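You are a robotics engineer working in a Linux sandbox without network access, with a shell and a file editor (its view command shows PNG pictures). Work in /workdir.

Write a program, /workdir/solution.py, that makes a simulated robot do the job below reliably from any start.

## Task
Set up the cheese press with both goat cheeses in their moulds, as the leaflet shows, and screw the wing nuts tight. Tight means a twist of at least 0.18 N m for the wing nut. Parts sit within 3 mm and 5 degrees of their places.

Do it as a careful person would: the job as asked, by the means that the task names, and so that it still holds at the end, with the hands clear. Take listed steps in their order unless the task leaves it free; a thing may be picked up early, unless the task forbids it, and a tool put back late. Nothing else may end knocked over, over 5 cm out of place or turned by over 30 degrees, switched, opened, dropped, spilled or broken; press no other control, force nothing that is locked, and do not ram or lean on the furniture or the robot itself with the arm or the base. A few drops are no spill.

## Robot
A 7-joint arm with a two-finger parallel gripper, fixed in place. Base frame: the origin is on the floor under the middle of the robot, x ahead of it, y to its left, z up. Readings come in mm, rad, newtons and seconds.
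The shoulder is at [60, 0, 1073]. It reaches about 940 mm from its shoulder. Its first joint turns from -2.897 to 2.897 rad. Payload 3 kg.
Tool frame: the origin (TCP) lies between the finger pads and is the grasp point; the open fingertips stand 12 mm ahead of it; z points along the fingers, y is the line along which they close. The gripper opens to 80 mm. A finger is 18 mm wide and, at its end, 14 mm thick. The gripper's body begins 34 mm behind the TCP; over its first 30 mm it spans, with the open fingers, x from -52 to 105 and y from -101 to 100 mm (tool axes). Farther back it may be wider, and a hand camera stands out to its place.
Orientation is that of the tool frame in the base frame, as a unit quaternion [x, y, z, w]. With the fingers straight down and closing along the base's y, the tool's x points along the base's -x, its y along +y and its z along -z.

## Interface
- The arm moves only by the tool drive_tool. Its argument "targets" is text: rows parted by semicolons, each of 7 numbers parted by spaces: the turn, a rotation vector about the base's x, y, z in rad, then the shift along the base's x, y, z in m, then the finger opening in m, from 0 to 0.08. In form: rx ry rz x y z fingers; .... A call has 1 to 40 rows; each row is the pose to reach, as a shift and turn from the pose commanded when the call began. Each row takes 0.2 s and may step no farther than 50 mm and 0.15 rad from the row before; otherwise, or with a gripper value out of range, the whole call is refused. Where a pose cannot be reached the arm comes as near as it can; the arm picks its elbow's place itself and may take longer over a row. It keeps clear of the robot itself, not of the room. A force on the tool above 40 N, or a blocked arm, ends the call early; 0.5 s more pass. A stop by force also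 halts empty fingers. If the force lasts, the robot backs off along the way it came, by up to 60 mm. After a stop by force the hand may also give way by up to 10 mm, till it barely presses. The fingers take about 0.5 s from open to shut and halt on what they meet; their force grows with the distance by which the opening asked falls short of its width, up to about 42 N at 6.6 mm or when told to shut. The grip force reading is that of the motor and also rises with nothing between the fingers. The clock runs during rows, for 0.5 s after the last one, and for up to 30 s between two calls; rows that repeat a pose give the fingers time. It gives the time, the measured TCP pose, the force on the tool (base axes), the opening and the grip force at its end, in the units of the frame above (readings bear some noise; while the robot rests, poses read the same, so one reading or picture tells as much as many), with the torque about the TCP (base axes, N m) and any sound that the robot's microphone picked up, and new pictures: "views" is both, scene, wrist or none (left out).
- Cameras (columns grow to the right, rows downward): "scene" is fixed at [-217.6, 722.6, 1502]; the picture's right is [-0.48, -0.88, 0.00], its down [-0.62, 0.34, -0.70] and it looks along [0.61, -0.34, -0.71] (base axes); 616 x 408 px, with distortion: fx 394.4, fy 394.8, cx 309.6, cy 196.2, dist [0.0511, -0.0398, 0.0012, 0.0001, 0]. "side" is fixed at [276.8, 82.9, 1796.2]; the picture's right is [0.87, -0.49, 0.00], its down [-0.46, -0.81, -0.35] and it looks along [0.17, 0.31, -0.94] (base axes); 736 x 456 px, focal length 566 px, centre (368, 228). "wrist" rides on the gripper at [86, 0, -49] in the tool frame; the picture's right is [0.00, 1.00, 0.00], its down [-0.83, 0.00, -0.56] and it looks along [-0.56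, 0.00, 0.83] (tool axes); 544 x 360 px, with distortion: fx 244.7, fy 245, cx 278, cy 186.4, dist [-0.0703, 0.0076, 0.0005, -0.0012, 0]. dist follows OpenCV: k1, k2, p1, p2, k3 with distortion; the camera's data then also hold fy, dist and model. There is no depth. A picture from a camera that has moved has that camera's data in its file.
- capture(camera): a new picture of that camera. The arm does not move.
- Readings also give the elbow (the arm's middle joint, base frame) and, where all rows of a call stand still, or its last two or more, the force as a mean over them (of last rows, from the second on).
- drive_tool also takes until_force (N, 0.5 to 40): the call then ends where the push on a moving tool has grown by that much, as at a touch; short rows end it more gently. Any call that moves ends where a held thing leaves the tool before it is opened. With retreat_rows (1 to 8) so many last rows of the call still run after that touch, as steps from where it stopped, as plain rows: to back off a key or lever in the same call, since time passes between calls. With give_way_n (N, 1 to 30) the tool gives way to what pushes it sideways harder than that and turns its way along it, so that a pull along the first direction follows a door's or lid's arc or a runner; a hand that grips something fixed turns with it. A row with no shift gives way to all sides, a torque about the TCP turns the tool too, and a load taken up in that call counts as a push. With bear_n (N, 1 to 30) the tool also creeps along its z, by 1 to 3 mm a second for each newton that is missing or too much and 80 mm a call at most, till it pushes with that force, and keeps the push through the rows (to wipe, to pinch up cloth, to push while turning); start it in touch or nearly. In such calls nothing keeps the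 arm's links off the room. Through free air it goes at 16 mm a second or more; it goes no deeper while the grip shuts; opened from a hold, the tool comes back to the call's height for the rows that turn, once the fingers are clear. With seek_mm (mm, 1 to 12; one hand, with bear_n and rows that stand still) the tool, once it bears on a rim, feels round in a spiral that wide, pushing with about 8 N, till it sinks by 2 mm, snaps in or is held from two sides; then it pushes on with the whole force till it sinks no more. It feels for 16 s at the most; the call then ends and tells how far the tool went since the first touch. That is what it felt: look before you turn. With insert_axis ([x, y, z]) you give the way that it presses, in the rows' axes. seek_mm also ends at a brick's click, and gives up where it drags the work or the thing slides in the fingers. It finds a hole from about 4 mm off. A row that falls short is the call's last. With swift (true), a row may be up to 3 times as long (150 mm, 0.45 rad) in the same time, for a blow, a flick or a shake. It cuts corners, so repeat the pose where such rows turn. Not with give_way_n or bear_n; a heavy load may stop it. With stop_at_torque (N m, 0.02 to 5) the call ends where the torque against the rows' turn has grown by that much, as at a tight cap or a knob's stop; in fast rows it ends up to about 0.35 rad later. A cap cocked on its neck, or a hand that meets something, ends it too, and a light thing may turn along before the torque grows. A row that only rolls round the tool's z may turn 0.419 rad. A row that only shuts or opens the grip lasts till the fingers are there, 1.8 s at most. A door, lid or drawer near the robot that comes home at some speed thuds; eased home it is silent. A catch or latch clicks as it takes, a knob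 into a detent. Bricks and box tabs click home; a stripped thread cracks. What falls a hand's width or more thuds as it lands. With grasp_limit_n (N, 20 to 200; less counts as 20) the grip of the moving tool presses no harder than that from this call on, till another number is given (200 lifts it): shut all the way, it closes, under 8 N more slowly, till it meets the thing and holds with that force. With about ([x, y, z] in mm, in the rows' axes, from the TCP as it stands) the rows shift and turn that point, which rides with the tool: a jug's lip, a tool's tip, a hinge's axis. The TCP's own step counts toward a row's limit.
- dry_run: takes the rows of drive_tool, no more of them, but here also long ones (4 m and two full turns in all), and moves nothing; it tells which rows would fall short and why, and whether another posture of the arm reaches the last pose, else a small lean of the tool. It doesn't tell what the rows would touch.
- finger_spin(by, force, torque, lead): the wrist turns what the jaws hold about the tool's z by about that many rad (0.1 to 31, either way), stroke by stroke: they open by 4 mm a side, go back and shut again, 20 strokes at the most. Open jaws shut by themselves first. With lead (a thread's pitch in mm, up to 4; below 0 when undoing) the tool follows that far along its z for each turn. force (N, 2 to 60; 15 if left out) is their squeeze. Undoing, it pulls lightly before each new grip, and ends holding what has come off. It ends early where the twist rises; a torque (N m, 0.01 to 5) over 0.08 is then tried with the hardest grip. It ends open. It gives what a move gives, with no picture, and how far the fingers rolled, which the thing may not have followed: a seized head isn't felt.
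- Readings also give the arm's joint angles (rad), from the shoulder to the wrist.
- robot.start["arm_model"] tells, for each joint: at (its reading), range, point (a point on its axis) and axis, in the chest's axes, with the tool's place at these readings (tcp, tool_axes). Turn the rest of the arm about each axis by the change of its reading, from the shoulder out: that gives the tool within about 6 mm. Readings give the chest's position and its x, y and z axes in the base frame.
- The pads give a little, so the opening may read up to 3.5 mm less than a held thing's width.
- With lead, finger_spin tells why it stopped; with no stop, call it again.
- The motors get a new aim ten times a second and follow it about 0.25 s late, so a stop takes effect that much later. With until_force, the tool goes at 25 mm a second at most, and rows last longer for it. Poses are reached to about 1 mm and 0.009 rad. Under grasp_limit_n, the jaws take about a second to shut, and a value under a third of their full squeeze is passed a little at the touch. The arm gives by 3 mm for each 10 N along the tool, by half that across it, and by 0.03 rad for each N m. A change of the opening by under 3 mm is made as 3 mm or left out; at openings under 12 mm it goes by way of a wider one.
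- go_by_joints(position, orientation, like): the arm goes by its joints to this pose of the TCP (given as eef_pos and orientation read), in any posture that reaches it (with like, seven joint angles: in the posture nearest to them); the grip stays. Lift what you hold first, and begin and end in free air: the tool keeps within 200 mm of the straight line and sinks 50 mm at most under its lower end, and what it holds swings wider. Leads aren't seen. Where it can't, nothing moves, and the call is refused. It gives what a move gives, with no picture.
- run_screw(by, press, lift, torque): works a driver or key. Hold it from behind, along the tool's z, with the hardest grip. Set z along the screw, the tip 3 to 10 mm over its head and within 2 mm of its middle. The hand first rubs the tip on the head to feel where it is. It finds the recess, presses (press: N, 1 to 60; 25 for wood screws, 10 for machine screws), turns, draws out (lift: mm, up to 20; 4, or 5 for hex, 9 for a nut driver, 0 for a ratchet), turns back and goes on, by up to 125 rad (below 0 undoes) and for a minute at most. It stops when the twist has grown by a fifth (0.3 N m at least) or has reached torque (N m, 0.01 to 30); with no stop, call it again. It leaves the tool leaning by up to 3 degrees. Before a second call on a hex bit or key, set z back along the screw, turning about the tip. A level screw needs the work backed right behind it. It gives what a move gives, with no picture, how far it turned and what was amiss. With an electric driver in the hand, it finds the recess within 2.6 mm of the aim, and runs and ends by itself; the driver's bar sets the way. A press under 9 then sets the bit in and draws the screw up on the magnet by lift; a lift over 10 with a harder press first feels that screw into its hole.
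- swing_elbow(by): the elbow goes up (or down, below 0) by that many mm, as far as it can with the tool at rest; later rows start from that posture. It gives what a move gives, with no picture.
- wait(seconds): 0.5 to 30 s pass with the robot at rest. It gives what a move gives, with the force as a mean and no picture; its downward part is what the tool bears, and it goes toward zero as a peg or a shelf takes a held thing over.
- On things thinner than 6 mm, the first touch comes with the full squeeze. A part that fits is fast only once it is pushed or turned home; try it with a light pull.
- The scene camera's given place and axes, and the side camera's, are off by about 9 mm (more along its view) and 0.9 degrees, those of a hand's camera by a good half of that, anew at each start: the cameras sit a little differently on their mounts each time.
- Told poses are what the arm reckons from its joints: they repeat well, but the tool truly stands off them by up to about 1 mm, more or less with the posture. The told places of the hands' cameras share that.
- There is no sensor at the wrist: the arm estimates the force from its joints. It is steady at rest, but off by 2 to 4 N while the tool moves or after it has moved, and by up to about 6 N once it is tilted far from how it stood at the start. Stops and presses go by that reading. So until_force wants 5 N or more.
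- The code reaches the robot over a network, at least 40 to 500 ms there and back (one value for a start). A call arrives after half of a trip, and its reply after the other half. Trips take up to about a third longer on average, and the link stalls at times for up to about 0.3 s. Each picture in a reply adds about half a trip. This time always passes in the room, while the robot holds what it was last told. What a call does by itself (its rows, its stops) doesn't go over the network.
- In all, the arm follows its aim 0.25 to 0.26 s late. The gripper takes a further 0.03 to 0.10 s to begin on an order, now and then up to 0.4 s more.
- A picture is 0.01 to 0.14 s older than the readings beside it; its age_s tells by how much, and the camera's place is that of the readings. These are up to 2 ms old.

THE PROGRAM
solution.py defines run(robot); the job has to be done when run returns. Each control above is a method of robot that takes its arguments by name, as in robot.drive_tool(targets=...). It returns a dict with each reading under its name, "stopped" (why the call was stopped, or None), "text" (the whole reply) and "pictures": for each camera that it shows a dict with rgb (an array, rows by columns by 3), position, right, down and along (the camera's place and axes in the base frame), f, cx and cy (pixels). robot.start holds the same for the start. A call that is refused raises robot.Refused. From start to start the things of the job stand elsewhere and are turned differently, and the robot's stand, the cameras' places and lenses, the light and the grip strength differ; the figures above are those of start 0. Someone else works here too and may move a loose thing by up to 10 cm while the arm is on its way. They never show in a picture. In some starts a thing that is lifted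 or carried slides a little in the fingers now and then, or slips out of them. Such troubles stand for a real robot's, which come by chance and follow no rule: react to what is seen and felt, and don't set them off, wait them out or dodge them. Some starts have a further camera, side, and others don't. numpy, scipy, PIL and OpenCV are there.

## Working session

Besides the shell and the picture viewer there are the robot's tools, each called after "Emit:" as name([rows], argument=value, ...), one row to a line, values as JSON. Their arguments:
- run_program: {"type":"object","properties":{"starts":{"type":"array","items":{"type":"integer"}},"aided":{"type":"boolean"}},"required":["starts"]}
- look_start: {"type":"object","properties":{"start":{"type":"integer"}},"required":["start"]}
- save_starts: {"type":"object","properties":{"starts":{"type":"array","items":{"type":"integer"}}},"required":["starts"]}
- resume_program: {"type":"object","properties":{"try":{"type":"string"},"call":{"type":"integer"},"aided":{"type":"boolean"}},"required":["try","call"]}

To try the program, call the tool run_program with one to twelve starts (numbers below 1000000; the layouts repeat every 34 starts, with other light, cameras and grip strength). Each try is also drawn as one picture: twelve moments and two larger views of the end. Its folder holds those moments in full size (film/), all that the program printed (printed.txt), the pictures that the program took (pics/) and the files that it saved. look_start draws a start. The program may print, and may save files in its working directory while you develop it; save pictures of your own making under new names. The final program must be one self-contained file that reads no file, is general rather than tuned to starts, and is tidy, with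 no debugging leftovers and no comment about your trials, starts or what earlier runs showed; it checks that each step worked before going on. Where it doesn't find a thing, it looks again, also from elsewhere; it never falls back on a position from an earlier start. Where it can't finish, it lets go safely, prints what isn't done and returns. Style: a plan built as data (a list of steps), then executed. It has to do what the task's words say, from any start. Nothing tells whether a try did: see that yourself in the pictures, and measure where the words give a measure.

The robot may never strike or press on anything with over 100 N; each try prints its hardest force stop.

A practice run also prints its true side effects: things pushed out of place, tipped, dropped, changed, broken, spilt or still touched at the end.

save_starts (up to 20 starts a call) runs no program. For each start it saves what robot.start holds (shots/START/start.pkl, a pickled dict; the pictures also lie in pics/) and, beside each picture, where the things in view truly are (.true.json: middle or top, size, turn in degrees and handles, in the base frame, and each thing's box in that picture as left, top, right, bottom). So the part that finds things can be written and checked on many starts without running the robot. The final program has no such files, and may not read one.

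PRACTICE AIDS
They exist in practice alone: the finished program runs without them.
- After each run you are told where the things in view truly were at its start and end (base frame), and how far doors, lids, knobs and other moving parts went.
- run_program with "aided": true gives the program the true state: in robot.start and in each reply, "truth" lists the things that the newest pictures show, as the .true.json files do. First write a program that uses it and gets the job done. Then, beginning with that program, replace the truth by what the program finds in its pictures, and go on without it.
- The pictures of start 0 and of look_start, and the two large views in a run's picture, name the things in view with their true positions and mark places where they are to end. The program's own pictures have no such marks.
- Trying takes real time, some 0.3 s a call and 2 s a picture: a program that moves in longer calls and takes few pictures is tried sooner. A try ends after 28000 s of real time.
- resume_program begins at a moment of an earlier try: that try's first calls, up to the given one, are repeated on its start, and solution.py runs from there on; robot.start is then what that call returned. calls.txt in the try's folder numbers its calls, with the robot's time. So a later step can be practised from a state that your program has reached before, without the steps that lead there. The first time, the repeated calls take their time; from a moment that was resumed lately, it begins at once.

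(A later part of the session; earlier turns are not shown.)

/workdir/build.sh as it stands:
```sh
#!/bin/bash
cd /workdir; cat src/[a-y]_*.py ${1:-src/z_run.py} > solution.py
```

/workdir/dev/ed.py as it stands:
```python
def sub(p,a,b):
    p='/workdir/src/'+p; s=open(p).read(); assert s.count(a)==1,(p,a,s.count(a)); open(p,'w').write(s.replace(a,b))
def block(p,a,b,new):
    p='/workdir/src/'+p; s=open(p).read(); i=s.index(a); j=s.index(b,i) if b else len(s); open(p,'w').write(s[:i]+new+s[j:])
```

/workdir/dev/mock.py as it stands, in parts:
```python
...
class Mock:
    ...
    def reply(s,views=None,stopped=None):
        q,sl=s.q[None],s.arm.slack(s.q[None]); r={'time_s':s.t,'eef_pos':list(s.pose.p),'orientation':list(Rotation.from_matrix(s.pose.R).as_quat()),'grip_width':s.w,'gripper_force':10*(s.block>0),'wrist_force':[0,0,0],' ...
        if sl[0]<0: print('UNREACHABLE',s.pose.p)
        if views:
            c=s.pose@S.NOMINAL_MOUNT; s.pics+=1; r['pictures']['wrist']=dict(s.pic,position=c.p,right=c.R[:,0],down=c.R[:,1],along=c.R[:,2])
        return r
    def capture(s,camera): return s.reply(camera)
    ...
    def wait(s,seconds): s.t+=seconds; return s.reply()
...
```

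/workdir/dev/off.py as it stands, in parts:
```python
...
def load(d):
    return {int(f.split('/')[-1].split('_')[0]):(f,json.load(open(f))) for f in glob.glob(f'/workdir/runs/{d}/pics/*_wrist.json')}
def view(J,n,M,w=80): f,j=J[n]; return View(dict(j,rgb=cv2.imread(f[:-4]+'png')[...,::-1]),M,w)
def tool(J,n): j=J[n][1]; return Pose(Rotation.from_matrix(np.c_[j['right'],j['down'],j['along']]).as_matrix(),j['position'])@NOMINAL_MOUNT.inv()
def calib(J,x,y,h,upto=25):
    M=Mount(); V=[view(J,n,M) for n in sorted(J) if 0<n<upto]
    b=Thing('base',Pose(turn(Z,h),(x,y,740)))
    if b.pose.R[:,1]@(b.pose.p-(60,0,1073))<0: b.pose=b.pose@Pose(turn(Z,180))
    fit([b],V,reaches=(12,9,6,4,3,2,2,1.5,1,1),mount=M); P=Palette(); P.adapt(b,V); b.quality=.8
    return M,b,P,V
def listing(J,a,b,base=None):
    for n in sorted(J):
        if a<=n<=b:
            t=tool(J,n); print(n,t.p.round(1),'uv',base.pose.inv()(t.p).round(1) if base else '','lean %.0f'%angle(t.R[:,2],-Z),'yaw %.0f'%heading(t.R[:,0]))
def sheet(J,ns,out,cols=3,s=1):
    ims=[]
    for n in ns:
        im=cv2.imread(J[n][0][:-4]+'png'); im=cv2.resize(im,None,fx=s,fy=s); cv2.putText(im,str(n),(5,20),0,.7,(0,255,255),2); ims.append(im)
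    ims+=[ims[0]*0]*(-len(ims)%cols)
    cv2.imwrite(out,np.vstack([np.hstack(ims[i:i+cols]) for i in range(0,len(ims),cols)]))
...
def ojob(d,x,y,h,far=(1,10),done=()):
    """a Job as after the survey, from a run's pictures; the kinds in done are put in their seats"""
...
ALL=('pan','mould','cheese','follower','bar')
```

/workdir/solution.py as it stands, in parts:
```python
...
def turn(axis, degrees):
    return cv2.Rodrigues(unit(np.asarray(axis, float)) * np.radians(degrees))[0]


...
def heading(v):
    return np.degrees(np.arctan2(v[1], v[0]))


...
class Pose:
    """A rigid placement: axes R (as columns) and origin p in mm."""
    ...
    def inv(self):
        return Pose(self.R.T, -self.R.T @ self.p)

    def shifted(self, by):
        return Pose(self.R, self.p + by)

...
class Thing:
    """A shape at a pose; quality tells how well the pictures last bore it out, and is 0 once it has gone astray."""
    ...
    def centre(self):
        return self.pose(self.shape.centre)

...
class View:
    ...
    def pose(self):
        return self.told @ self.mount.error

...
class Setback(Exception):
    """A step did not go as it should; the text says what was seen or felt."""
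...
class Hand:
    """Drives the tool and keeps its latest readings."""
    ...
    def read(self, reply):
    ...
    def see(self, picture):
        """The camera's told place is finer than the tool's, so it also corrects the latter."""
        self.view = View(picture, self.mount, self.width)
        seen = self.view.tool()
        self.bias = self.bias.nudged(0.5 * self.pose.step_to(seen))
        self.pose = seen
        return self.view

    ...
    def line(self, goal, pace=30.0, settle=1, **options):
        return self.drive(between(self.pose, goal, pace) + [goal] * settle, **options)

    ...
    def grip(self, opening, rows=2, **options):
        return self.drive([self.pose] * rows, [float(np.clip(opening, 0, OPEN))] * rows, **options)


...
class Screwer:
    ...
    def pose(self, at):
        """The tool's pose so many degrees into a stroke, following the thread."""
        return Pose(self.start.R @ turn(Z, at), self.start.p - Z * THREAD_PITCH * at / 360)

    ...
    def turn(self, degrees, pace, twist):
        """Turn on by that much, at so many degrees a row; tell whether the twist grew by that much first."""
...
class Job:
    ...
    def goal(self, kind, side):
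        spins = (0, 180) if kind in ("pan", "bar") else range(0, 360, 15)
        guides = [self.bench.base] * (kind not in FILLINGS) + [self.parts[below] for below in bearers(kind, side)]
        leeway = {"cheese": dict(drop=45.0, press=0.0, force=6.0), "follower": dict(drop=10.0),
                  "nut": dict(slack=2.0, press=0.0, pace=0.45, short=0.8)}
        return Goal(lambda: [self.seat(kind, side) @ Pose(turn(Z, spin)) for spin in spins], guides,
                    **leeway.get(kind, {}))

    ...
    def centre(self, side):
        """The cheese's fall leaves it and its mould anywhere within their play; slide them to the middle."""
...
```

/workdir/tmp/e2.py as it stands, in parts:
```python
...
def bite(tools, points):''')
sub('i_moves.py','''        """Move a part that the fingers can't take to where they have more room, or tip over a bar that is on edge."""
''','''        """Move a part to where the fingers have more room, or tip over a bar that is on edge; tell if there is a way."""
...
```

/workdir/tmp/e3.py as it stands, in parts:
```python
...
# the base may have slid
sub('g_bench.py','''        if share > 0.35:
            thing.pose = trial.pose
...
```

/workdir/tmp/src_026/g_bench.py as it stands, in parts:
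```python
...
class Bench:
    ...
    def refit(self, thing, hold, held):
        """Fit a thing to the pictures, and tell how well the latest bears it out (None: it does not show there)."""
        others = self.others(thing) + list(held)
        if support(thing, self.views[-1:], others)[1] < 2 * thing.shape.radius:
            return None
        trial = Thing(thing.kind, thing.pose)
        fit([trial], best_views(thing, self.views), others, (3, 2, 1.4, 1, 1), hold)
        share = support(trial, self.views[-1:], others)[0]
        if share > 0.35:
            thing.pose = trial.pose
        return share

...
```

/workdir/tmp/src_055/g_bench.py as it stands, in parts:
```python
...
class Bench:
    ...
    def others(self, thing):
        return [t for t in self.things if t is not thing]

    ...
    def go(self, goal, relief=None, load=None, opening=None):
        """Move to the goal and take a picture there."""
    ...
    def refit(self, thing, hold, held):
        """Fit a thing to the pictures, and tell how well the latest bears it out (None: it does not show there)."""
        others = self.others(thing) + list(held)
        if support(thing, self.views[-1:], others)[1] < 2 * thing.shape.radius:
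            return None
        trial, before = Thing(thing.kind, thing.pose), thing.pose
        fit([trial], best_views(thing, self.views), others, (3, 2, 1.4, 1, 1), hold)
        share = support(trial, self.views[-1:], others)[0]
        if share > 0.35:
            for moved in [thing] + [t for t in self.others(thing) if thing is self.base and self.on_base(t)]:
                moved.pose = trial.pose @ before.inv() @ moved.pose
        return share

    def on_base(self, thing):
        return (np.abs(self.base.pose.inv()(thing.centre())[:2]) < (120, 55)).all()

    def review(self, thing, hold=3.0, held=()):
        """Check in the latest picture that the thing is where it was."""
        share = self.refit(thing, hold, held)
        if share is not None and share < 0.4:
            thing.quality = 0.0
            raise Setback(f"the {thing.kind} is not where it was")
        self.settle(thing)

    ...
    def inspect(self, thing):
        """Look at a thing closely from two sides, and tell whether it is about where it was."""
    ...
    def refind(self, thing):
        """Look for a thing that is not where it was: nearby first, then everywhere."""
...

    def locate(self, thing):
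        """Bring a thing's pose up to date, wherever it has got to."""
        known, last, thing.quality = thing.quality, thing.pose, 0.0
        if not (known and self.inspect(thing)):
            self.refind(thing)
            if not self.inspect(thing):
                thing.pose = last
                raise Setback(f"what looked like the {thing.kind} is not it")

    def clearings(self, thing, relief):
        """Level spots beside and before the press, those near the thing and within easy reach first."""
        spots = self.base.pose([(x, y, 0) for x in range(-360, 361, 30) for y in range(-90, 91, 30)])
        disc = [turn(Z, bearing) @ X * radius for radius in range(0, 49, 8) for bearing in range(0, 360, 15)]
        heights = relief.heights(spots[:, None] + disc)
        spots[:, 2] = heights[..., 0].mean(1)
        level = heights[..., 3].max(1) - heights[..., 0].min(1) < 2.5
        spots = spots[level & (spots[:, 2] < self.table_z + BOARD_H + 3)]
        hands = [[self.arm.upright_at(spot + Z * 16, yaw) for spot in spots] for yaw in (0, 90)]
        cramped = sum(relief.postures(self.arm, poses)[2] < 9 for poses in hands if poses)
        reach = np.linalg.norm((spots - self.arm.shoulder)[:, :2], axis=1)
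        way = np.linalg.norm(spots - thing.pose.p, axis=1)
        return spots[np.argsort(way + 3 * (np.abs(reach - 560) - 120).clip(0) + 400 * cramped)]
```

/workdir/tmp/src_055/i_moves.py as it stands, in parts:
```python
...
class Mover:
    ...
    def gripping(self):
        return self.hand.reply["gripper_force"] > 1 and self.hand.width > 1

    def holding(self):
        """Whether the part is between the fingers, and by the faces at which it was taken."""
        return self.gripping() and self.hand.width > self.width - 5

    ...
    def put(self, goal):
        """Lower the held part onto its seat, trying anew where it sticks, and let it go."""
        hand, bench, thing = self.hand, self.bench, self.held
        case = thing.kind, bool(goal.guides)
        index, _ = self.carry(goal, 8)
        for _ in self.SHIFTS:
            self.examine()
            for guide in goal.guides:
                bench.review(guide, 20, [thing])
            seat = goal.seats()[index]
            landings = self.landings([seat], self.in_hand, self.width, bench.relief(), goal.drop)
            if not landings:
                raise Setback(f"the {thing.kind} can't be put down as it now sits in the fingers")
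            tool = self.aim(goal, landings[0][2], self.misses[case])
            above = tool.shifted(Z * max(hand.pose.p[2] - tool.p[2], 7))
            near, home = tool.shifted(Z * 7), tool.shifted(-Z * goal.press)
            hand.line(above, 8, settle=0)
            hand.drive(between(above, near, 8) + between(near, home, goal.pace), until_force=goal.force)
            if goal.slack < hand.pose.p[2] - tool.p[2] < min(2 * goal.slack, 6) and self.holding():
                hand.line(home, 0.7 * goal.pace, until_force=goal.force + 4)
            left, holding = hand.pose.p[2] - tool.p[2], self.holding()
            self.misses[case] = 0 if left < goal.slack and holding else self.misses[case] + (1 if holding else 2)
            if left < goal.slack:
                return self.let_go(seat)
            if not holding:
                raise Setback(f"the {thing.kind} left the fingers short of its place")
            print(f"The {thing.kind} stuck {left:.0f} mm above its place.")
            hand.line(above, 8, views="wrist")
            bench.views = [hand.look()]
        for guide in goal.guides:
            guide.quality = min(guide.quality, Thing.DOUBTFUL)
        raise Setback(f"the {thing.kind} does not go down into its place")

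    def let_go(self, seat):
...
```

View /workdir/tmp/s.png

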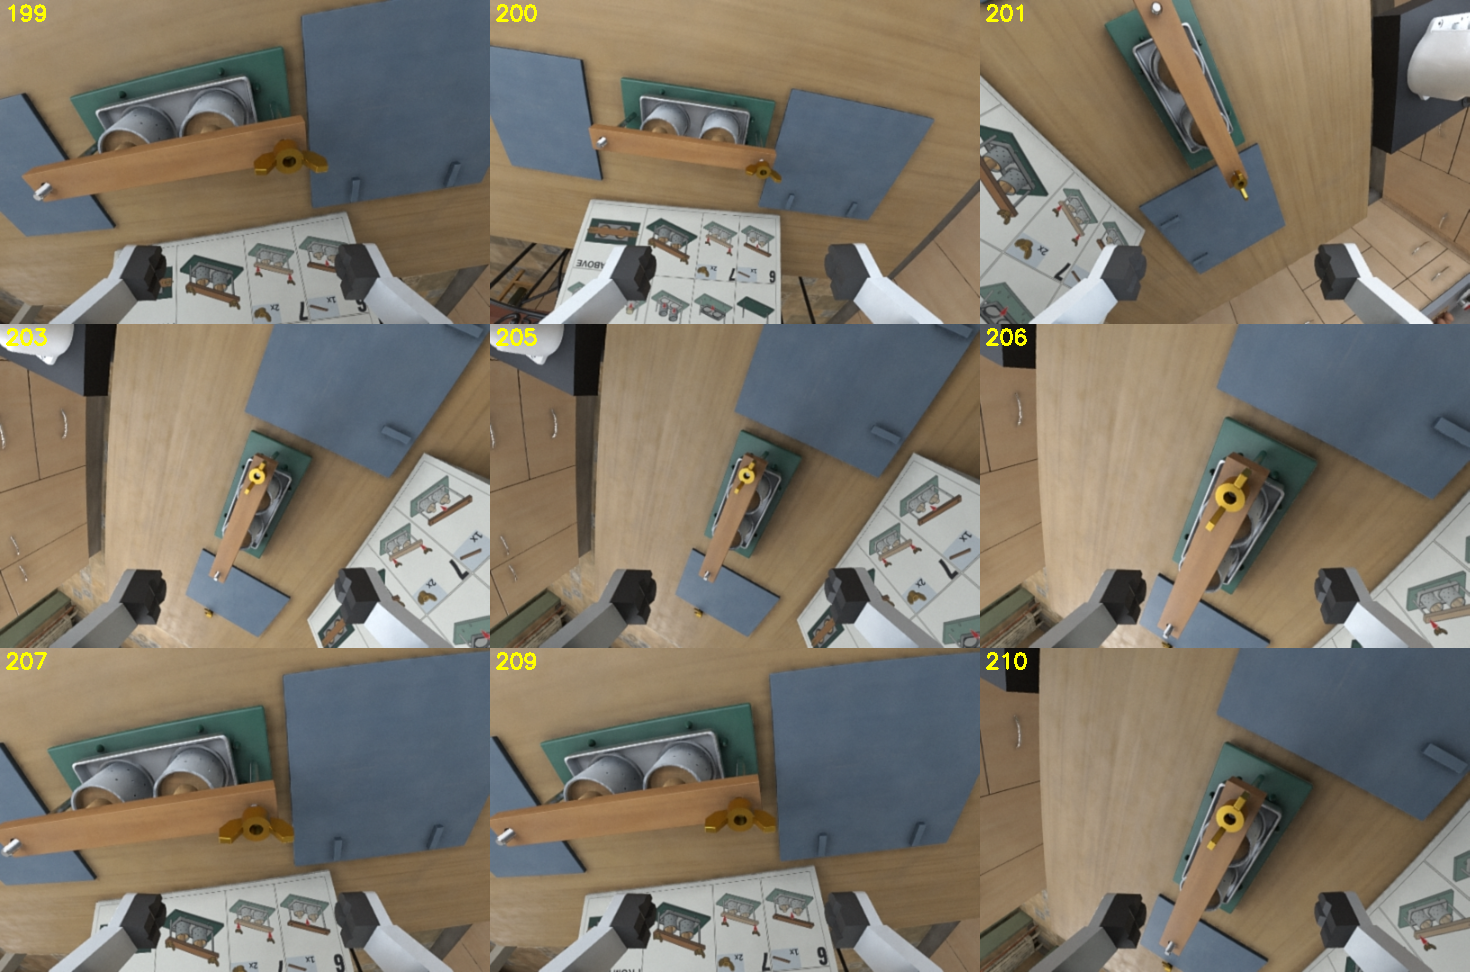

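```bash
cd /workdir; cat > tmp/o9.py <<'E'
import sys; sys.path.insert(0,'/workdir/dev')
from off import *
J=load('055_start208'); sheet(J,[191,195,198,211],'/workdir/tmp/s.png',2,1.4)
J=load('055_start205'); M,b,P,V=calib(J,553,-189,-94,15); listing(J,150,250,b)
E
python3 tmp/o9.py; ls runs/055_start208/film; sed -n 163,172p runs/055_start208/calls.txt | tr '\n' ';'
```

```text
151 [ 573.6 -416.4  841.9] uv [225.5  38.3 101.9] lean 0 yaw 101
152 [ 595.3 -429.6  836.5] uv [237.   61.   96.6] lean 20 yaw -177
153 [ 573.5 -412.9  814.8] uv [222.1  37.9  74.8] lean 0 yaw 74
157 [ 555.9 -146.3  858.5] uv [-42.3  -0.2 118.5] lean 0 yaw 116
162 [ 556.1 -146.4  878.5] uv [-42.3   0.1 138.5] lean 1 yaw 116
163 [ 568.6 -466.6  837.6] uv [276.1  37.2  97.7] lean 20 yaw 57
164 [ 591.3 -480.5  842.4] uv [288.1  60.9 102.5] lean 0 yaw 158
165 [ 589.8 -480.3  813.8] uv [288.1  59.3  73.9] lean 0 yaw 83
170 [ 551.7 -230.9  858.8] uv [ 42.3   2.2 118.8] lean 0 yaw -125
174 [ 549.9 -231.   878.7] uv [ 42.5   0.4 138.7] lean 0 yaw -125
175 [684.   68.5 879.9] uv [-266.3  111.   139.9] lean 0 yaw -91
178 [683.6  68.3 879.4] uv [-266.1  110.6  139.4] lean 0 yaw -91
179 [711.3  99.4 879.2] uv [-299.3  135.9  139.2] lean 0 yaw 9
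181 [711.2  99.5 879.5] uv [-299.4  135.7  139.4] lean 0 yaw 9
182 [683.1  80.6 799. ] uv [-278.4  109.2   59. ] lean 5 yaw -93
186 [ 553.  -203.2  886.7] uv [ 14.6   1.3 146.8] lean 5 yaw -95
191 [ 551.5 -202.9  894.9] uv [ 14.4  -0.2 154.9] lean 3 yaw -95
192 [ 670.6 -318.1  813.6] uv [120.1 127.4  73.7] lean 20 yaw -49
193 [ 699.6 -332.9  819.1] uv [132.7 157.5  79.1] lean 0 yaw 173
195 [ 699.5 -333.1  818.9] uv [132.8 157.4  78.9] lean 0 yaw 173
196 [ 697.8 -330.6  784.7] uv [130.5 155.6  44.7] lean 5 yaw -152
204 [563.6 -82.5 879.4] uv [-106.5    2.6  139.4] lean 85 yaw -128
208 [563.6 -83.7 912.3] uv [-105.4    2.7  172.3] lean 84 yaw -123
209 [589.7 -91.7 936.8] uv [-99.3  29.3 196.8] lean 20 yaw 170
211 [584.5 -85.9 938.3] uv [-104.8   23.7  198.3] lean 20 yaw -90
212 [ 681.3 -516.7  815.7] uv [317.3 153.5  75.8] lean 20 yaw -139
213 [ 675.1 -516.3  814.3] uv [317.4 147.2  74.3] lean 20 yaw -40
214 [ 697.8 -540.8  785.7] uv [340.  171.7  45.7] lean 15 yaw 159
219 [ 567.3 -459.2  780.2] uv [268.7  35.3  40.2] lean 15 yaw -102
223 [ 568.4 -458.7  816.6] uv [268.2  36.4  76.6] lean 15 yaw -104
224 [ 563.8 -456.2  828.7] uv [266.   31.6  88.8] lean 0 yaw -103
225 [ 565.9 -462.1  827.3] uv [271.8  34.2  87.3] lean 0 yaw 158
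226 [ 555.1 -458.5  793.1] uv [269.   23.1  53.2] lean 0 yaw 167
233 [ 545.1 -294.3  891.9] uv [106.1   0.5 151.9] lean 90 yaw 85
236 [ 591.  -398.6  786.3] uv [206.5  54.3  46.3] lean 2 yaw 144
240 [ 533.9 -383.1  914. ] uv [195.5  -3.9 174. ] lean 0 yaw 163
242 [ 597.4 -484.6  908.5] uv [291.8  67.3 168.5] lean 20 yaw -136
243 [ 654.7 -374.6  915.3] uv [177.7 116.  175.3] lean 20 yaw 82
245 [ 655.  -374.7  915.3] uv [177.7 116.3 175.3] lean 20 yaw 82
246 [ 631.4 -432.5  824.9] uv [237.2  97.2  84.9] lean 20 yaw 82
247 [ 619.  -416.2  830.7] uv [221.9  83.6  90.7] lean 0 yaw 163
248 [ 617.8 -414.9  830.6] uv [220.7  82.2  90.6] lean 0 yaw 163
249 [ 636.1 -424.8  825.6] uv [229.2 101.2  85.7] lean 20 yaw -136
250 [ 613.7 -414.4  798.5] uv [220.5  78.1  58.5] lean 0 yaw 145
00_0s.png
01_40s.png
02_111s.png
03_165s.png
04_238s.png
05_336s.png
06_482s.png
07_675s.png
08_948s.png
09_1111s.png
10_1298s.png
11_1501s.png
163 607.7 s drive_tool;164 609.9 s swing_elbow;165 610.4 s capture;166 632.0 s drive_tool;167 636.1 s drive_tool;168 639.7 s drive_tool;169 643.9 s drive_tool;170 654.9 s drive_tool;171 658.2 s drive_tool;172 659.8 s drive_tool;
```

View /workdir/tmp/s.png

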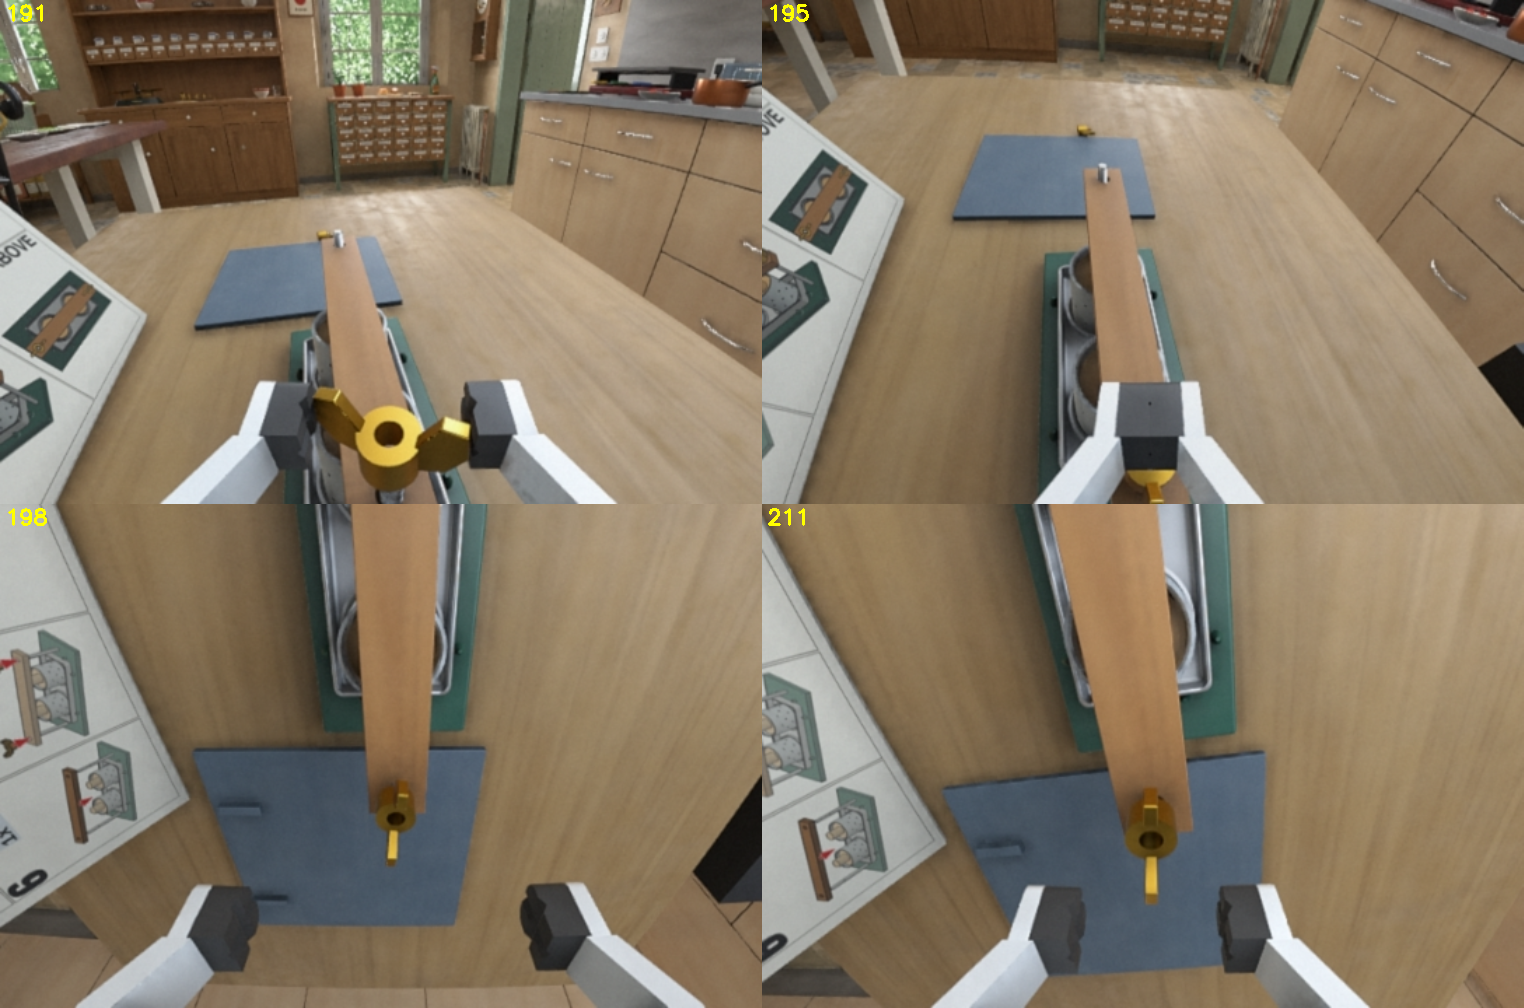

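```bash
cd /workdir; cat > tmp/o10.py <<'E'
import sys; sys.path.insert(0,'/workdir/dev')
from off import *
for d,top in (('055_start208',210),('055_start205',250)):
    J=load(d); ns=sorted(J); print([(a,b) for a,b in zip(ns,ns[1:]) if np.linalg.norm(tool(J,a).p-tool(J,b).p)<2.5 and b<top])
    print([int(l.split()[0]) for l in open(f'/workdir/runs/{d}/calls.txt') if 'capture' in l and int(l.split()[0])<top])
E
python3 tmp/o10.py; sed -n 195,215p runs/055_start205/calls.txt | tr '\n' ';'; cat tmp/probe.py | head -30
```

```text
[(2, 5), (37, 39), (46, 49), (58, 61), (66, 69), (104, 107), (136, 139), (159, 161), (169, 171), (203, 205)]
[4, 33, 42, 48, 79, 106, 126, 135, 165, 188, 206, 209]
[(8, 13), (54, 58), (61, 66), (93, 95), (106, 107), (128, 131), (175, 178), (179, 181), (193, 195), (243, 245), (247, 248)]
[10, 43, 49, 73, 103, 144, 147, 160, 205]
195 598.3 s drive_tool;196 601.7 s drive_tool;197 607.7 s drive_tool;198 614.1 s drive_tool;199 615.3 s drive_tool;200 617.1 s drive_tool;201 620.2 s drive_tool;202 623.6 s drive_tool;203 629.2 s drive_tool;204 630.5 s swing_elbow;205 630.6 s capture;206 635.1 s drive_tool;207 639.3 s drive_tool;208 641.7 s drive_tool;209 645.3 s drive_tool;210 653.1 s drive_tool;211 655.6 s drive_tool;212 660.0 s drive_tool;213 661.0 s drive_tool;214 662.0 s drive_tool;215 663.2 s drive_tool;

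def run(robot):
    h=Hand(robot); h.opening=0.0
    def show(tag):
        r=robot.capture(camera='wrist'); h.see(r['pictures']['wrist'])
        print(tag,h.pose.p.round(1),h.reply['wrist_force'],h.reply['grip_width'],h.reply['gripper_force'],[(t['name'][-4:],t['centre'],t.get('tilt')) for t in r.get('truth',[]) if 'nut' in t['name'] or 'base' in t['name']])
    print(robot.start['stopped'],robot.start['eef_pos'])
    show('after descent')
    for i in range(4):
        h.line(h.pose.shifted(-Z*1.5),0.6,until_force=12); print(h.reply['stopped']); show('press')
```

```bash
cd /workdir; cat > tmp/probe.py <<'E'


def run(robot):
    h=Hand(robot); h.opening=0.0
    def show(tag):
        r=robot.capture(camera='wrist'); h.see(r['pictures']['wrist'])
        print(tag,h.pose.p.round(1),h.reply['wrist_force'],h.reply['grip_width'],h.reply['gripper_force'],[(t['name'][-4:],t['centre'],t.get('tilt')) for t in r.get('truth',[]) if 'nut' in t['name'] or 'base' in t['name']])
    print(robot.start['stopped'],robot.start['eef_pos'],robot.start['grip_width'])
    show('after descent')
    h.read(robot.wait(seconds=1)); show('waited')
    h.grip(55); show('open')
    h.line(h.pose.shifted(Z*45),12); show('up')
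E
./build.sh tmp/probe.py; sed -n 190,197p runs/055_start205/calls.txt
```

```text
190 587.1 s drive_tool
191 588.1 s drive_tool
192 589.3 s drive_tool
193 590.9 s drive_tool
194 597.2 s drive_tool
195 598.3 s drive_tool
196 601.7 s drive_tool
197 607.7 s drive_tool
```

Emit:
resume_program(try="055_start208", call=154, aided=true)

```text
start 208: the program ran to its end; ended at 576 s after 7 calls; force stops 0; side effects: none; picture: runs/057_start208/film.png
truly, at the start (base frame, mm): cheese press base middle [602.0, -189.0, 802.0], turned -90.0 degrees; whey pan middle [550.0, 201.0, 757.0], turned -66.0 degrees; cheese mould middle [675.0, 222.0, 775.0], turned 86.0 degrees; fresh goat cheese middle [735.0, -513.0, 765.0], turned -98.0 degrees; wooden follower middle [654.0, -397.0, 768.0], turned -91.0 degrees; cheese mould middle [582.0, 41.0, 775.0], turned -109.0 degrees; fresh goat cheese middle [569.0, -486.0, 765.0], turned -91.0 degrees; wooden follower middle [661.0, -469.0, 768.0], turned 30.0 degrees; pressure bar middle [743.0, 56.0, 763.0], turned 92.0 degrees; wing nut middle [739.0, -395.0, 757.0], turned -16.0 degrees; wing nut middle [609.0, -551.0, 749.0], turned -81.0 degrees
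truly, at the end (base frame, mm): cheese press base middle [602.0, -189.0, 802.0], turned -90.0 degrees; whey pan middle [603.0, -189.0, 764.0], turned -90.0 degrees; cheese mould middle [602.0, -231.0, 786.0], turned -42.0 degrees; fresh goat cheese middle [602.0, -231.0, 780.0], turned -168.0 degrees; wooden follower middle [603.0, -146.0, 817.0], turned -73.0 degrees; cheese mould middle [603.0, -146.0, 786.0], turned 31.0 degrees; fresh goat cheese middle [602.0, -147.0, 780.0], turned 103.0 degrees; wooden follower middle [603.0, -232.0, 817.0], turned -160.0 degrees; pressure bar middle [602.0, -189.0, 844.0], turned -90.0 degrees; wing nut middle [602.0, -87.0, 871.0], turned -30.0 degrees; wing nut middle [609.0, -551.0, 749.0], turned -81.0 degrees; mould board middle [645.0, 108.0, 748.0], turned -90.0 degrees; cheese press leaflet middle [903.0, -169.0, 873.0], turned -86.0 degrees; curd board middle [645.0, -442.0, 744.0], turned -91.0 degrees
None [603.7, -81.8, 891.2] 43.2
after descent [603.8 -81.9 891.2] [1.1, 3.5, -0.3] 43.2 31.9 [('base', [602.0, -189.0, 802.0], 0), (' nut', [602.0, -87.0, 884.0], 0), (' nut', [609.0, -551.0, 749.0], 90)]
waited [603.8 -81.9 891.3] [0.6, 3.7, -0.5] 43.2 31.5 [('base', [602.0, -189.0, 802.0], 0), (' nut', [602.0, -87.0, 884.0], 0), (' nut', [609.0, -551.0, 749.0], 90)]
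open [603.8 -81.9 891.2] [0.8, 3.7, -0.1] 55.0 0.0 [('base', [602.0, -189.0, 802.0], 0), (' nut', [602.0, -87.0, 871.0], 0), (' nut', [609.0, -551.0, 749.0], 90)]
up [603.7 -82.5 936. ] [2.5, 3.0, 1.4] 55.0 0.0 [('base', [602.0, -189.0, 802.0], 0), (' nut', [602.0, -87.0, 871.0], 0), (' nut', [609.0, -551.0, 749.0], 90)]
```

Emit:
resume_program(try="055_start205", call=195, aided=true)

```text
start 205: the program ran to its end; ended at 603 s after 7 calls; force stops 0; side effects: none; picture: runs/058_start205/film.png
truly, at the start (base frame, mm): cheese press base middle [553.0, -189.0, 802.0], turned -94.0 degrees; whey pan middle [463.0, 56.0, 757.0], turned -68.0 degrees; cheese mould middle [625.0, 131.0, 775.0], turned -174.0 degrees; fresh goat cheese middle [671.0, -462.0, 765.0], turned -125.0 degrees; wooden follower middle [573.0, -413.0, 768.0], turned 108.0 degrees; cheese mould middle [484.0, 198.0, 775.0], turned 24.0 degrees; fresh goat cheese middle [506.0, -480.0, 765.0], turned -90.0 degrees; wooden follower middle [589.0, -480.0, 768.0], turned -90.0 degrees; pressure bar middle [684.0, 96.0, 763.0], turned -93.0 degrees; wing nut middle [694.0, -332.0, 749.0], turned -62.0 degrees; wing nut middle [697.0, -534.0, 749.0], turned 159.0 degrees; mould board middle [589.0, 101.0, 748.0], turned -93.0 degrees
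truly, at the end (base frame, mm): cheese press base middle [553.0, -189.0, 802.0], turned -94.0 degrees; whey pan middle [553.0, -188.0, 764.0], turned 86.0 degrees; cheese mould middle [550.0, -231.0, 786.0], turned 124.0 degrees; fresh goat cheese middle [549.0, -231.0, 780.0], turned 155.0 degrees; wooden follower middle [556.0, -147.0, 817.0], turned 149.0 degrees; cheese mould middle [556.0, -147.0, 786.0], turned -125.0 degrees; fresh goat cheese middle [556.0, -147.0, 780.0], turned -104.0 degrees; wooden follower middle [550.0, -232.0, 817.0], turned 62.0 degrees; pressure bar middle [552.0, -188.0, 844.0], turned -95.0 degrees; wing nut middle [561.0, -87.0, 871.0], turned 22.0 degrees; wing nut middle [545.0, -290.0, 870.0], turned -172.0 degrees; curd board middle [581.0, -435.0, 744.0], turned -90.0 degrees; cheese press leaflet middle [843.0, -195.0, 873.0], turned -89.0 degrees; mould board middle [589.0, 101.0, 748.0], turned -93.0 degrees
None [543.7, -296.7, 892.0] 43.5
after descent [ 544.2 -296.6  891.8] [-0.2, -0.1, -0.5] 43.5 26.6 [('base', [553.0, -189.0, 802.0], 0), (' nut', [561.0, -87.0, 871.0], 0), (' nut', [545.0, -293.0, 884.0], 0)]
waited [ 544.4 -296.5  891.8] [-0.3, -0.1, -0.4] 43.5 27.0 [('base', [553.0, -189.0, 802.0], 0), (' nut', [561.0, -87.0, 871.0], 0), (' nut', [545.0, -293.0, 884.0], 0)]
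open [ 544.3 -296.5  891.8] [-0.3, -0.1, 0.0] 55.4 0.0 [('base', [553.0, -189.0, 802.0], 0), (' nut', [561.0, -87.0, 871.0], 0), (' nut', [545.0, -290.0, 870.0], 0)]
up [ 544.4 -296.1  936.6] [-1.6, -0.8, -0.7] 55.4 0.1 [('base', [553.0, -189.0, 802.0], 0), (' nut', [561.0, -87.0, 871.0], 0), (' nut', [545.0, -290.0, 870.0], 0)]
```

```bash
cd /workdir; ./build.sh; cmp solution.py tmp/solution_055.py
```

```text
(no output)
```

```bash
cd /workdir; ./build.sh tmp/probe.py
```

```text
(no output)
```

Emit:
resume_program(try="055_start208", call=155, aided=true)

```text
start 208: the program ran to its end; ended at 580 s after 7 calls; force stops 0; side effects: none; picture: runs/059_start208/film.png
truly, at the start (base frame, mm): cheese press base middle [602.0, -189.0, 802.0], turned -90.0 degrees; whey pan middle [550.0, 201.0, 757.0], turned -66.0 degrees; cheese mould middle [675.0, 222.0, 775.0], turned 86.0 degrees; fresh goat cheese middle [735.0, -513.0, 765.0], turned -98.0 degrees; wooden follower middle [654.0, -397.0, 768.0], turned -91.0 degrees; cheese mould middle [582.0, 41.0, 775.0], turned -109.0 degrees; fresh goat cheese middle [569.0, -486.0, 765.0], turned -91.0 degrees; wooden follower middle [661.0, -469.0, 768.0], turned 30.0 degrees; pressure bar middle [743.0, 56.0, 763.0], turned 92.0 degrees; wing nut middle [739.0, -395.0, 757.0], turned -16.0 degrees; wing nut middle [609.0, -551.0, 749.0], turned -81.0 degrees
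truly, at the end (base frame, mm): cheese press base middle [602.0, -189.0, 802.0], turned -90.0 degrees; whey pan middle [603.0, -189.0, 764.0], turned -90.0 degrees; cheese mould middle [602.0, -231.0, 786.0], turned -42.0 degrees; wooden follower middle [603.0, -146.0, 817.0], turned -73.0 degrees; cheese mould middle [603.0, -146.0, 786.0], turned 31.0 degrees; wooden follower middle [603.0, -232.0, 817.0], turned -160.0 degrees; pressure bar middle [602.0, -189.0, 844.0], turned -90.0 degrees; wing nut middle [602.0, -87.0, 871.0], turned -100.0 degrees; wing nut middle [609.0, -551.0, 749.0], turned -81.0 degrees; mould board middle [645.0, 108.0, 748.0], turned -90.0 degrees; cheese press leaflet middle [903.0, -169.0, 873.0], turned -86.0 degrees; curd board middle [645.0, -442.0, 744.0], turned -91.0 degrees
stopped in row 16: the held thing left the tool; the commanded pose is now the measured one [603.4, -82.1, 880.9] 3.8
after descent [603.3 -82.2 880.8] [-3.0, 5.1, 6.0] 3.8 32.0 [('base', [602.0, -189.0, 802.0], 0), (' nut', [602.0, -87.0, 871.0], 0), (' nut', [609.0, -551.0, 749.0], 90)]
waited [603.3 -82.3 880.8] [-3.0, 5.1, 6.1] 3.8 31.6 [('base', [602.0, -189.0, 802.0], 0), (' nut', [602.0, -87.0, 871.0], 0), (' nut', [609.0, -551.0, 749.0], 90)]
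open [603.4 -82.3 880.9] [1.2, 4.4, 0.5] 55.0 0.0 [('base', [602.0, -189.0, 802.0], 0), (' nut', [602.0, -87.0, 871.0], 0), (' nut', [609.0, -551.0, 749.0], 90)]
up [603.5 -82.2 924.7] [0.2, 1.2, 1.8] 55.0 0.0 [('base', [602.0, -189.0, 802.0], 0), (' nut', [602.0, -87.0, 871.0], 0), (' nut', [609.0, -551.0, 749.0], 90)]
```

Emit:
resume_program(try="055_start205", call=196, aided=true)

```text
start 205: the program ran to its end; ended at 608 s after 7 calls; force stops 0; side effects: none; picture: runs/060_start205/film.png
truly, at the start (base frame, mm): cheese press base middle [553.0, -189.0, 802.0], turned -94.0 degrees; whey pan middle [463.0, 56.0, 757.0], turned -68.0 degrees; cheese mould middle [625.0, 131.0, 775.0], turned -174.0 degrees; fresh goat cheese middle [671.0, -462.0, 765.0], turned -125.0 degrees; wooden follower middle [573.0, -413.0, 768.0], turned 108.0 degrees; cheese mould middle [484.0, 198.0, 775.0], turned 24.0 degrees; fresh goat cheese middle [506.0, -480.0, 765.0], turned -90.0 degrees; wooden follower middle [589.0, -480.0, 768.0], turned -90.0 degrees; pressure bar middle [684.0, 96.0, 763.0], turned -93.0 degrees; wing nut middle [694.0, -332.0, 749.0], turned -62.0 degrees; wing nut middle [697.0, -534.0, 749.0], turned 159.0 degrees; mould board middle [589.0, 101.0, 748.0], turned -93.0 degrees
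truly, at the end (base frame, mm): cheese press base middle [553.0, -189.0, 802.0], turned -94.0 degrees; whey pan middle [553.0, -188.0, 764.0], turned 86.0 degrees; cheese mould middle [550.0, -231.0, 786.0], turned 124.0 degrees; wooden follower middle [556.0, -147.0, 817.0], turned 149.0 degrees; cheese mould middle [556.0, -147.0, 786.0], turned -125.0 degrees; wooden follower middle [550.0, -232.0, 817.0], turned 62.0 degrees; pressure bar middle [552.0, -188.0, 844.0], turned -95.0 degrees; wing nut middle [561.0, -87.0, 871.0], turned 22.0 degrees; wing nut middle [544.0, -299.0, 868.0], turned -97.0 degrees; curd board middle [581.0, -435.0, 744.0], turned -90.0 degrees; cheese press leaflet middle [843.0, -195.0, 873.0], turned -89.0 degrees; mould board middle [589.0, 101.0, 748.0], turned -93.0 degrees
stopped in row 13: the held thing left the tool; the commanded pose is now the measured one [543.6, -297.0, 884.6] 3.7
after descent [ 544.1 -296.9  884.3] [-3.3, -1.2, 3.9] 3.7 26.6 [('base', [553.0, -189.0, 802.0], 0), (' nut', [561.0, -87.0, 871.0], 0), (' nut', [544.0, -299.0, 869.0], 44)]
waited [ 544.1 -296.9  884.2] [-3.4, -1.2, 3.8] 3.7 27.0 [('base', [553.0, -189.0, 802.0], 0), (' nut', [561.0, -87.0, 871.0], 0), (' nut', [544.0, -299.0, 869.0], 44)]
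open [ 544.  -296.8  884.3] [-1.3, -1.4, -1.6] 55.4 0.0 [('base', [553.0, -189.0, 802.0], 0), (' nut', [561.0, -87.0, 871.0], 0), (' nut', [544.0, -299.0, 868.0], 48)]
up [ 544.6 -296.5  928.2] [-0.3, -1.6, -0.9] 55.4 0.1 [('base', [553.0, -189.0, 802.0], 0), (' nut', [561.0, -87.0, 871.0], 0), (' nut', [544.0, -299.0, 868.0], 48)]
```

```bash
cd /workdir; ./build.sh; cmp solution.py tmp/solution_055.py
```

```text
(no output)
```

```bash
cd /workdir; python3 - <<'E'
import sys; sys.path.insert(0,'dev')
from ed import sub, block
sub('i_moves.py','''        """Lower the held part onto its seat, trying anew where it sticks, and let it go."""
        hand, bench, thing = self.hand, self.bench, self.held
        case = thing.kind, bool(goal.guides)
''','''        """Lower the held part onto its seat, trying anew where it sticks, and let it go.

        One that turns in the fingers when it is nearly home is let go too: pulled back, it could drag the press."""
        hand, bench, thing = self.hand, self.bench, self.held
        case, nearly = (thing.kind, bool(goal.guides)), min(2 * goal.slack, 6)
''')
sub('i_moves.py','< min(2 * goal.slack, 6) and self.holding():','< nearly and self.holding():')
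sub('i_moves.py','''            self.misses[case] = 0 if left < goal.slack and holding else self.misses[case] + (1 if holding else 2)
            if left < goal.slack:
                return self.let_go(seat)
            if not holding:
''','''            if left < goal.slack or (left < nearly and not holding):
                self.misses[case] = 0 if self.gripping() else self.misses[case] + 1
                return self.let_go(seat)
            self.misses[case] += 1
            if not holding:
''')
block('g_bench.py','    def locate(self, thing):','    def clearings','''    def locate(self, thing):
        """Bring a thing's pose up to date, wherever it has got to."""
        known, last, thing.quality = thing.quality, thing.pose, 0.0
        riders = self.riders(thing)
        if not (known and self.inspect(thing)):
            self.refind(thing)
            if thing is self.base and thing.pose.R[:, 0] @ last.R[:, 0] < 0:
                thing.pose = thing.pose @ Pose(turn(Z, 180))
            self.move(thing, thing.pose, riders)
            if not self.inspect(thing):
                self.move(thing, last, riders)
                raise Setback(f"what looked like the {thing.kind} is not it")
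        self.move(thing, thing.pose, riders)

''')
sub('g_bench.py','''        trial, before = Thing(thing.kind, thing.pose), thing.pose
''','''        trial = Thing(thing.kind, thing.pose)
''')
sub('g_bench.py','''            for moved in [thing] + [t for t in self.others(thing) if thing is self.base and self.on_base(t)]:
                moved.pose = trial.pose @ before.inv() @ moved.pose
''','''            self.move(thing, trial.pose, self.riders(thing))
''')
sub('g_bench.py','''    def review(self, thing''','''    def riders(self, thing):
        """The things that go wherever this one goes, with their poses on it."""
        return {t: thing.pose.inv() @ t.pose for t in self.others(thing) if thing is self.base and self.on_base(t)}

    def move(self, thing, pose, riders):
        thing.pose = pose
        for rider, seat in riders.items():
            rider.pose = pose @ seat

    def review(self, thing''')
E
./build.sh; awk 'length>120' solution.py; diff tmp/solution_055.py solution.py
cat > tmp/o11.py <<'E'
import sys; sys.path.insert(0,'/workdir/dev')
from off import *
job,J=ojob('055_start208',602,-189,-90,done=ALL); B=job.bench; M=job.hand.mount
queue=[221,222,223,224,225]
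def look_at(*a,**k): B.views.append(view(J,queue.pop(0),M)); return B.views[-1]
B.look_at=look_at; B.overlook=lambda *a:None
B.base.quality=0; B.locate(B.base)
for t in B.things: print(t.kind,'%.2f'%t.quality,t.centre().round(1),'%.0f'%heading(t.pose.R[:,0]))
E
python3 tmp/o11.py
```

```text
1088c1088
<         trial, before = Thing(thing.kind, thing.pose), thing.pose
---
>         trial = Thing(thing.kind, thing.pose)
1092,1093c1092
<             for moved in [thing] + [t for t in self.others(thing) if thing is self.base and self.on_base(t)]:
<                 moved.pose = trial.pose @ before.inv() @ moved.pose
---
>             self.move(thing, trial.pose, self.riders(thing))
1098a1098,1106
>     def riders(self, thing):
>         """The things that go wherever this one goes, with their poses on it."""
>         return {t: thing.pose.inv() @ t.pose for t in self.others(thing) if thing is self.base and self.on_base(t)}
> 
>     def move(self, thing, pose, riders):
>         thing.pose = pose
>         for rider, seat in riders.items():
>             rider.pose = pose @ seat
> 
1174a1183
>         riders = self.riders(thing)
1176a1186,1188
>             if thing is self.base and thing.pose.R[:, 0] @ last.R[:, 0] < 0:
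>                 thing.pose = thing.pose @ Pose(turn(Z, 180))
>             self.move(thing, thing.pose, riders)
1178c1190
<                 thing.pose = last
---
>                 self.move(thing, last, riders)
1179a1192
>         self.move(thing, thing.pose, riders)
1562c1575,1577
<         """Lower the held part onto its seat, trying anew where it sticks, and let it go."""
---
>         """Lower the held part onto its seat, trying anew where it sticks, and let it go.
> 
>         One that turns in the fingers when it is nearly home is let go too: pulled back, it could drag the press."""
1564c1579
<         case = thing.kind, bool(goal.guides)
---
>         case, nearly = (thing.kind, bool(goal.guides)), min(2 * goal.slack, 6)
1579c1594
<             if goal.slack < hand.pose.p[2] - tool.p[2] < min(2 * goal.slack, 6) and self.holding():
---
>             if goal.slack < hand.pose.p[2] - tool.p[2] < nearly and self.holding():
1582,1583c1597,1598
<             self.misses[case] = 0 if left < goal.slack and holding else self.misses[case] + (1 if holding else 2)
<             if left < goal.slack:
---
>             if left < goal.slack or (left < nearly and not holding):
>                 self.misses[case] = 0 if self.gripping() else self.misses[case] + 1
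1584a1600
>             self.misses[case] += 1
Looking for the base again.
leaflet 0.90 [ 883.5 -170.9  873.1] -86
mould 0.85 [ 600.8 -120.8  786. ] -89
mould 0.84 [ 602.3 -204.8  786. ] -89
cheese 0.96 [ 600.8 -120.8  780. ] -89
cheese 0.94 [ 602.3 -204.8  780. ] -89
pan 0.64 [ 601.5 -162.8  764. ] -89
follower 0.82 [ 600.7 -120.8  817. ] -89
follower 0.79 [ 602.3 -204.8  817. ] -89
bar 0.92 [ 601.5 -162.8  844. ] -89
nut 0.73 [ 740.5 -395.8  756.9] -16
nut 0.71 [ 609.8 -551.9  748. ] -80
mould board 0.73 [645.5 107.8 748. ] -90
curd board 0.86 [ 646.  -442.8  743.9] -91
base 0.66 [ 601.5 -162.8  802. ] -89
```

```bash
cd /workdir; ./build.sh; cp solution.py tmp/solution_061.py; rm -rf tmp/src_061; cp -r src tmp/src_061; (cd tmp; python3 -c "import sys; sys.path.insert(0,'..'); import solution; print('ok')")
```

```text
ok
```

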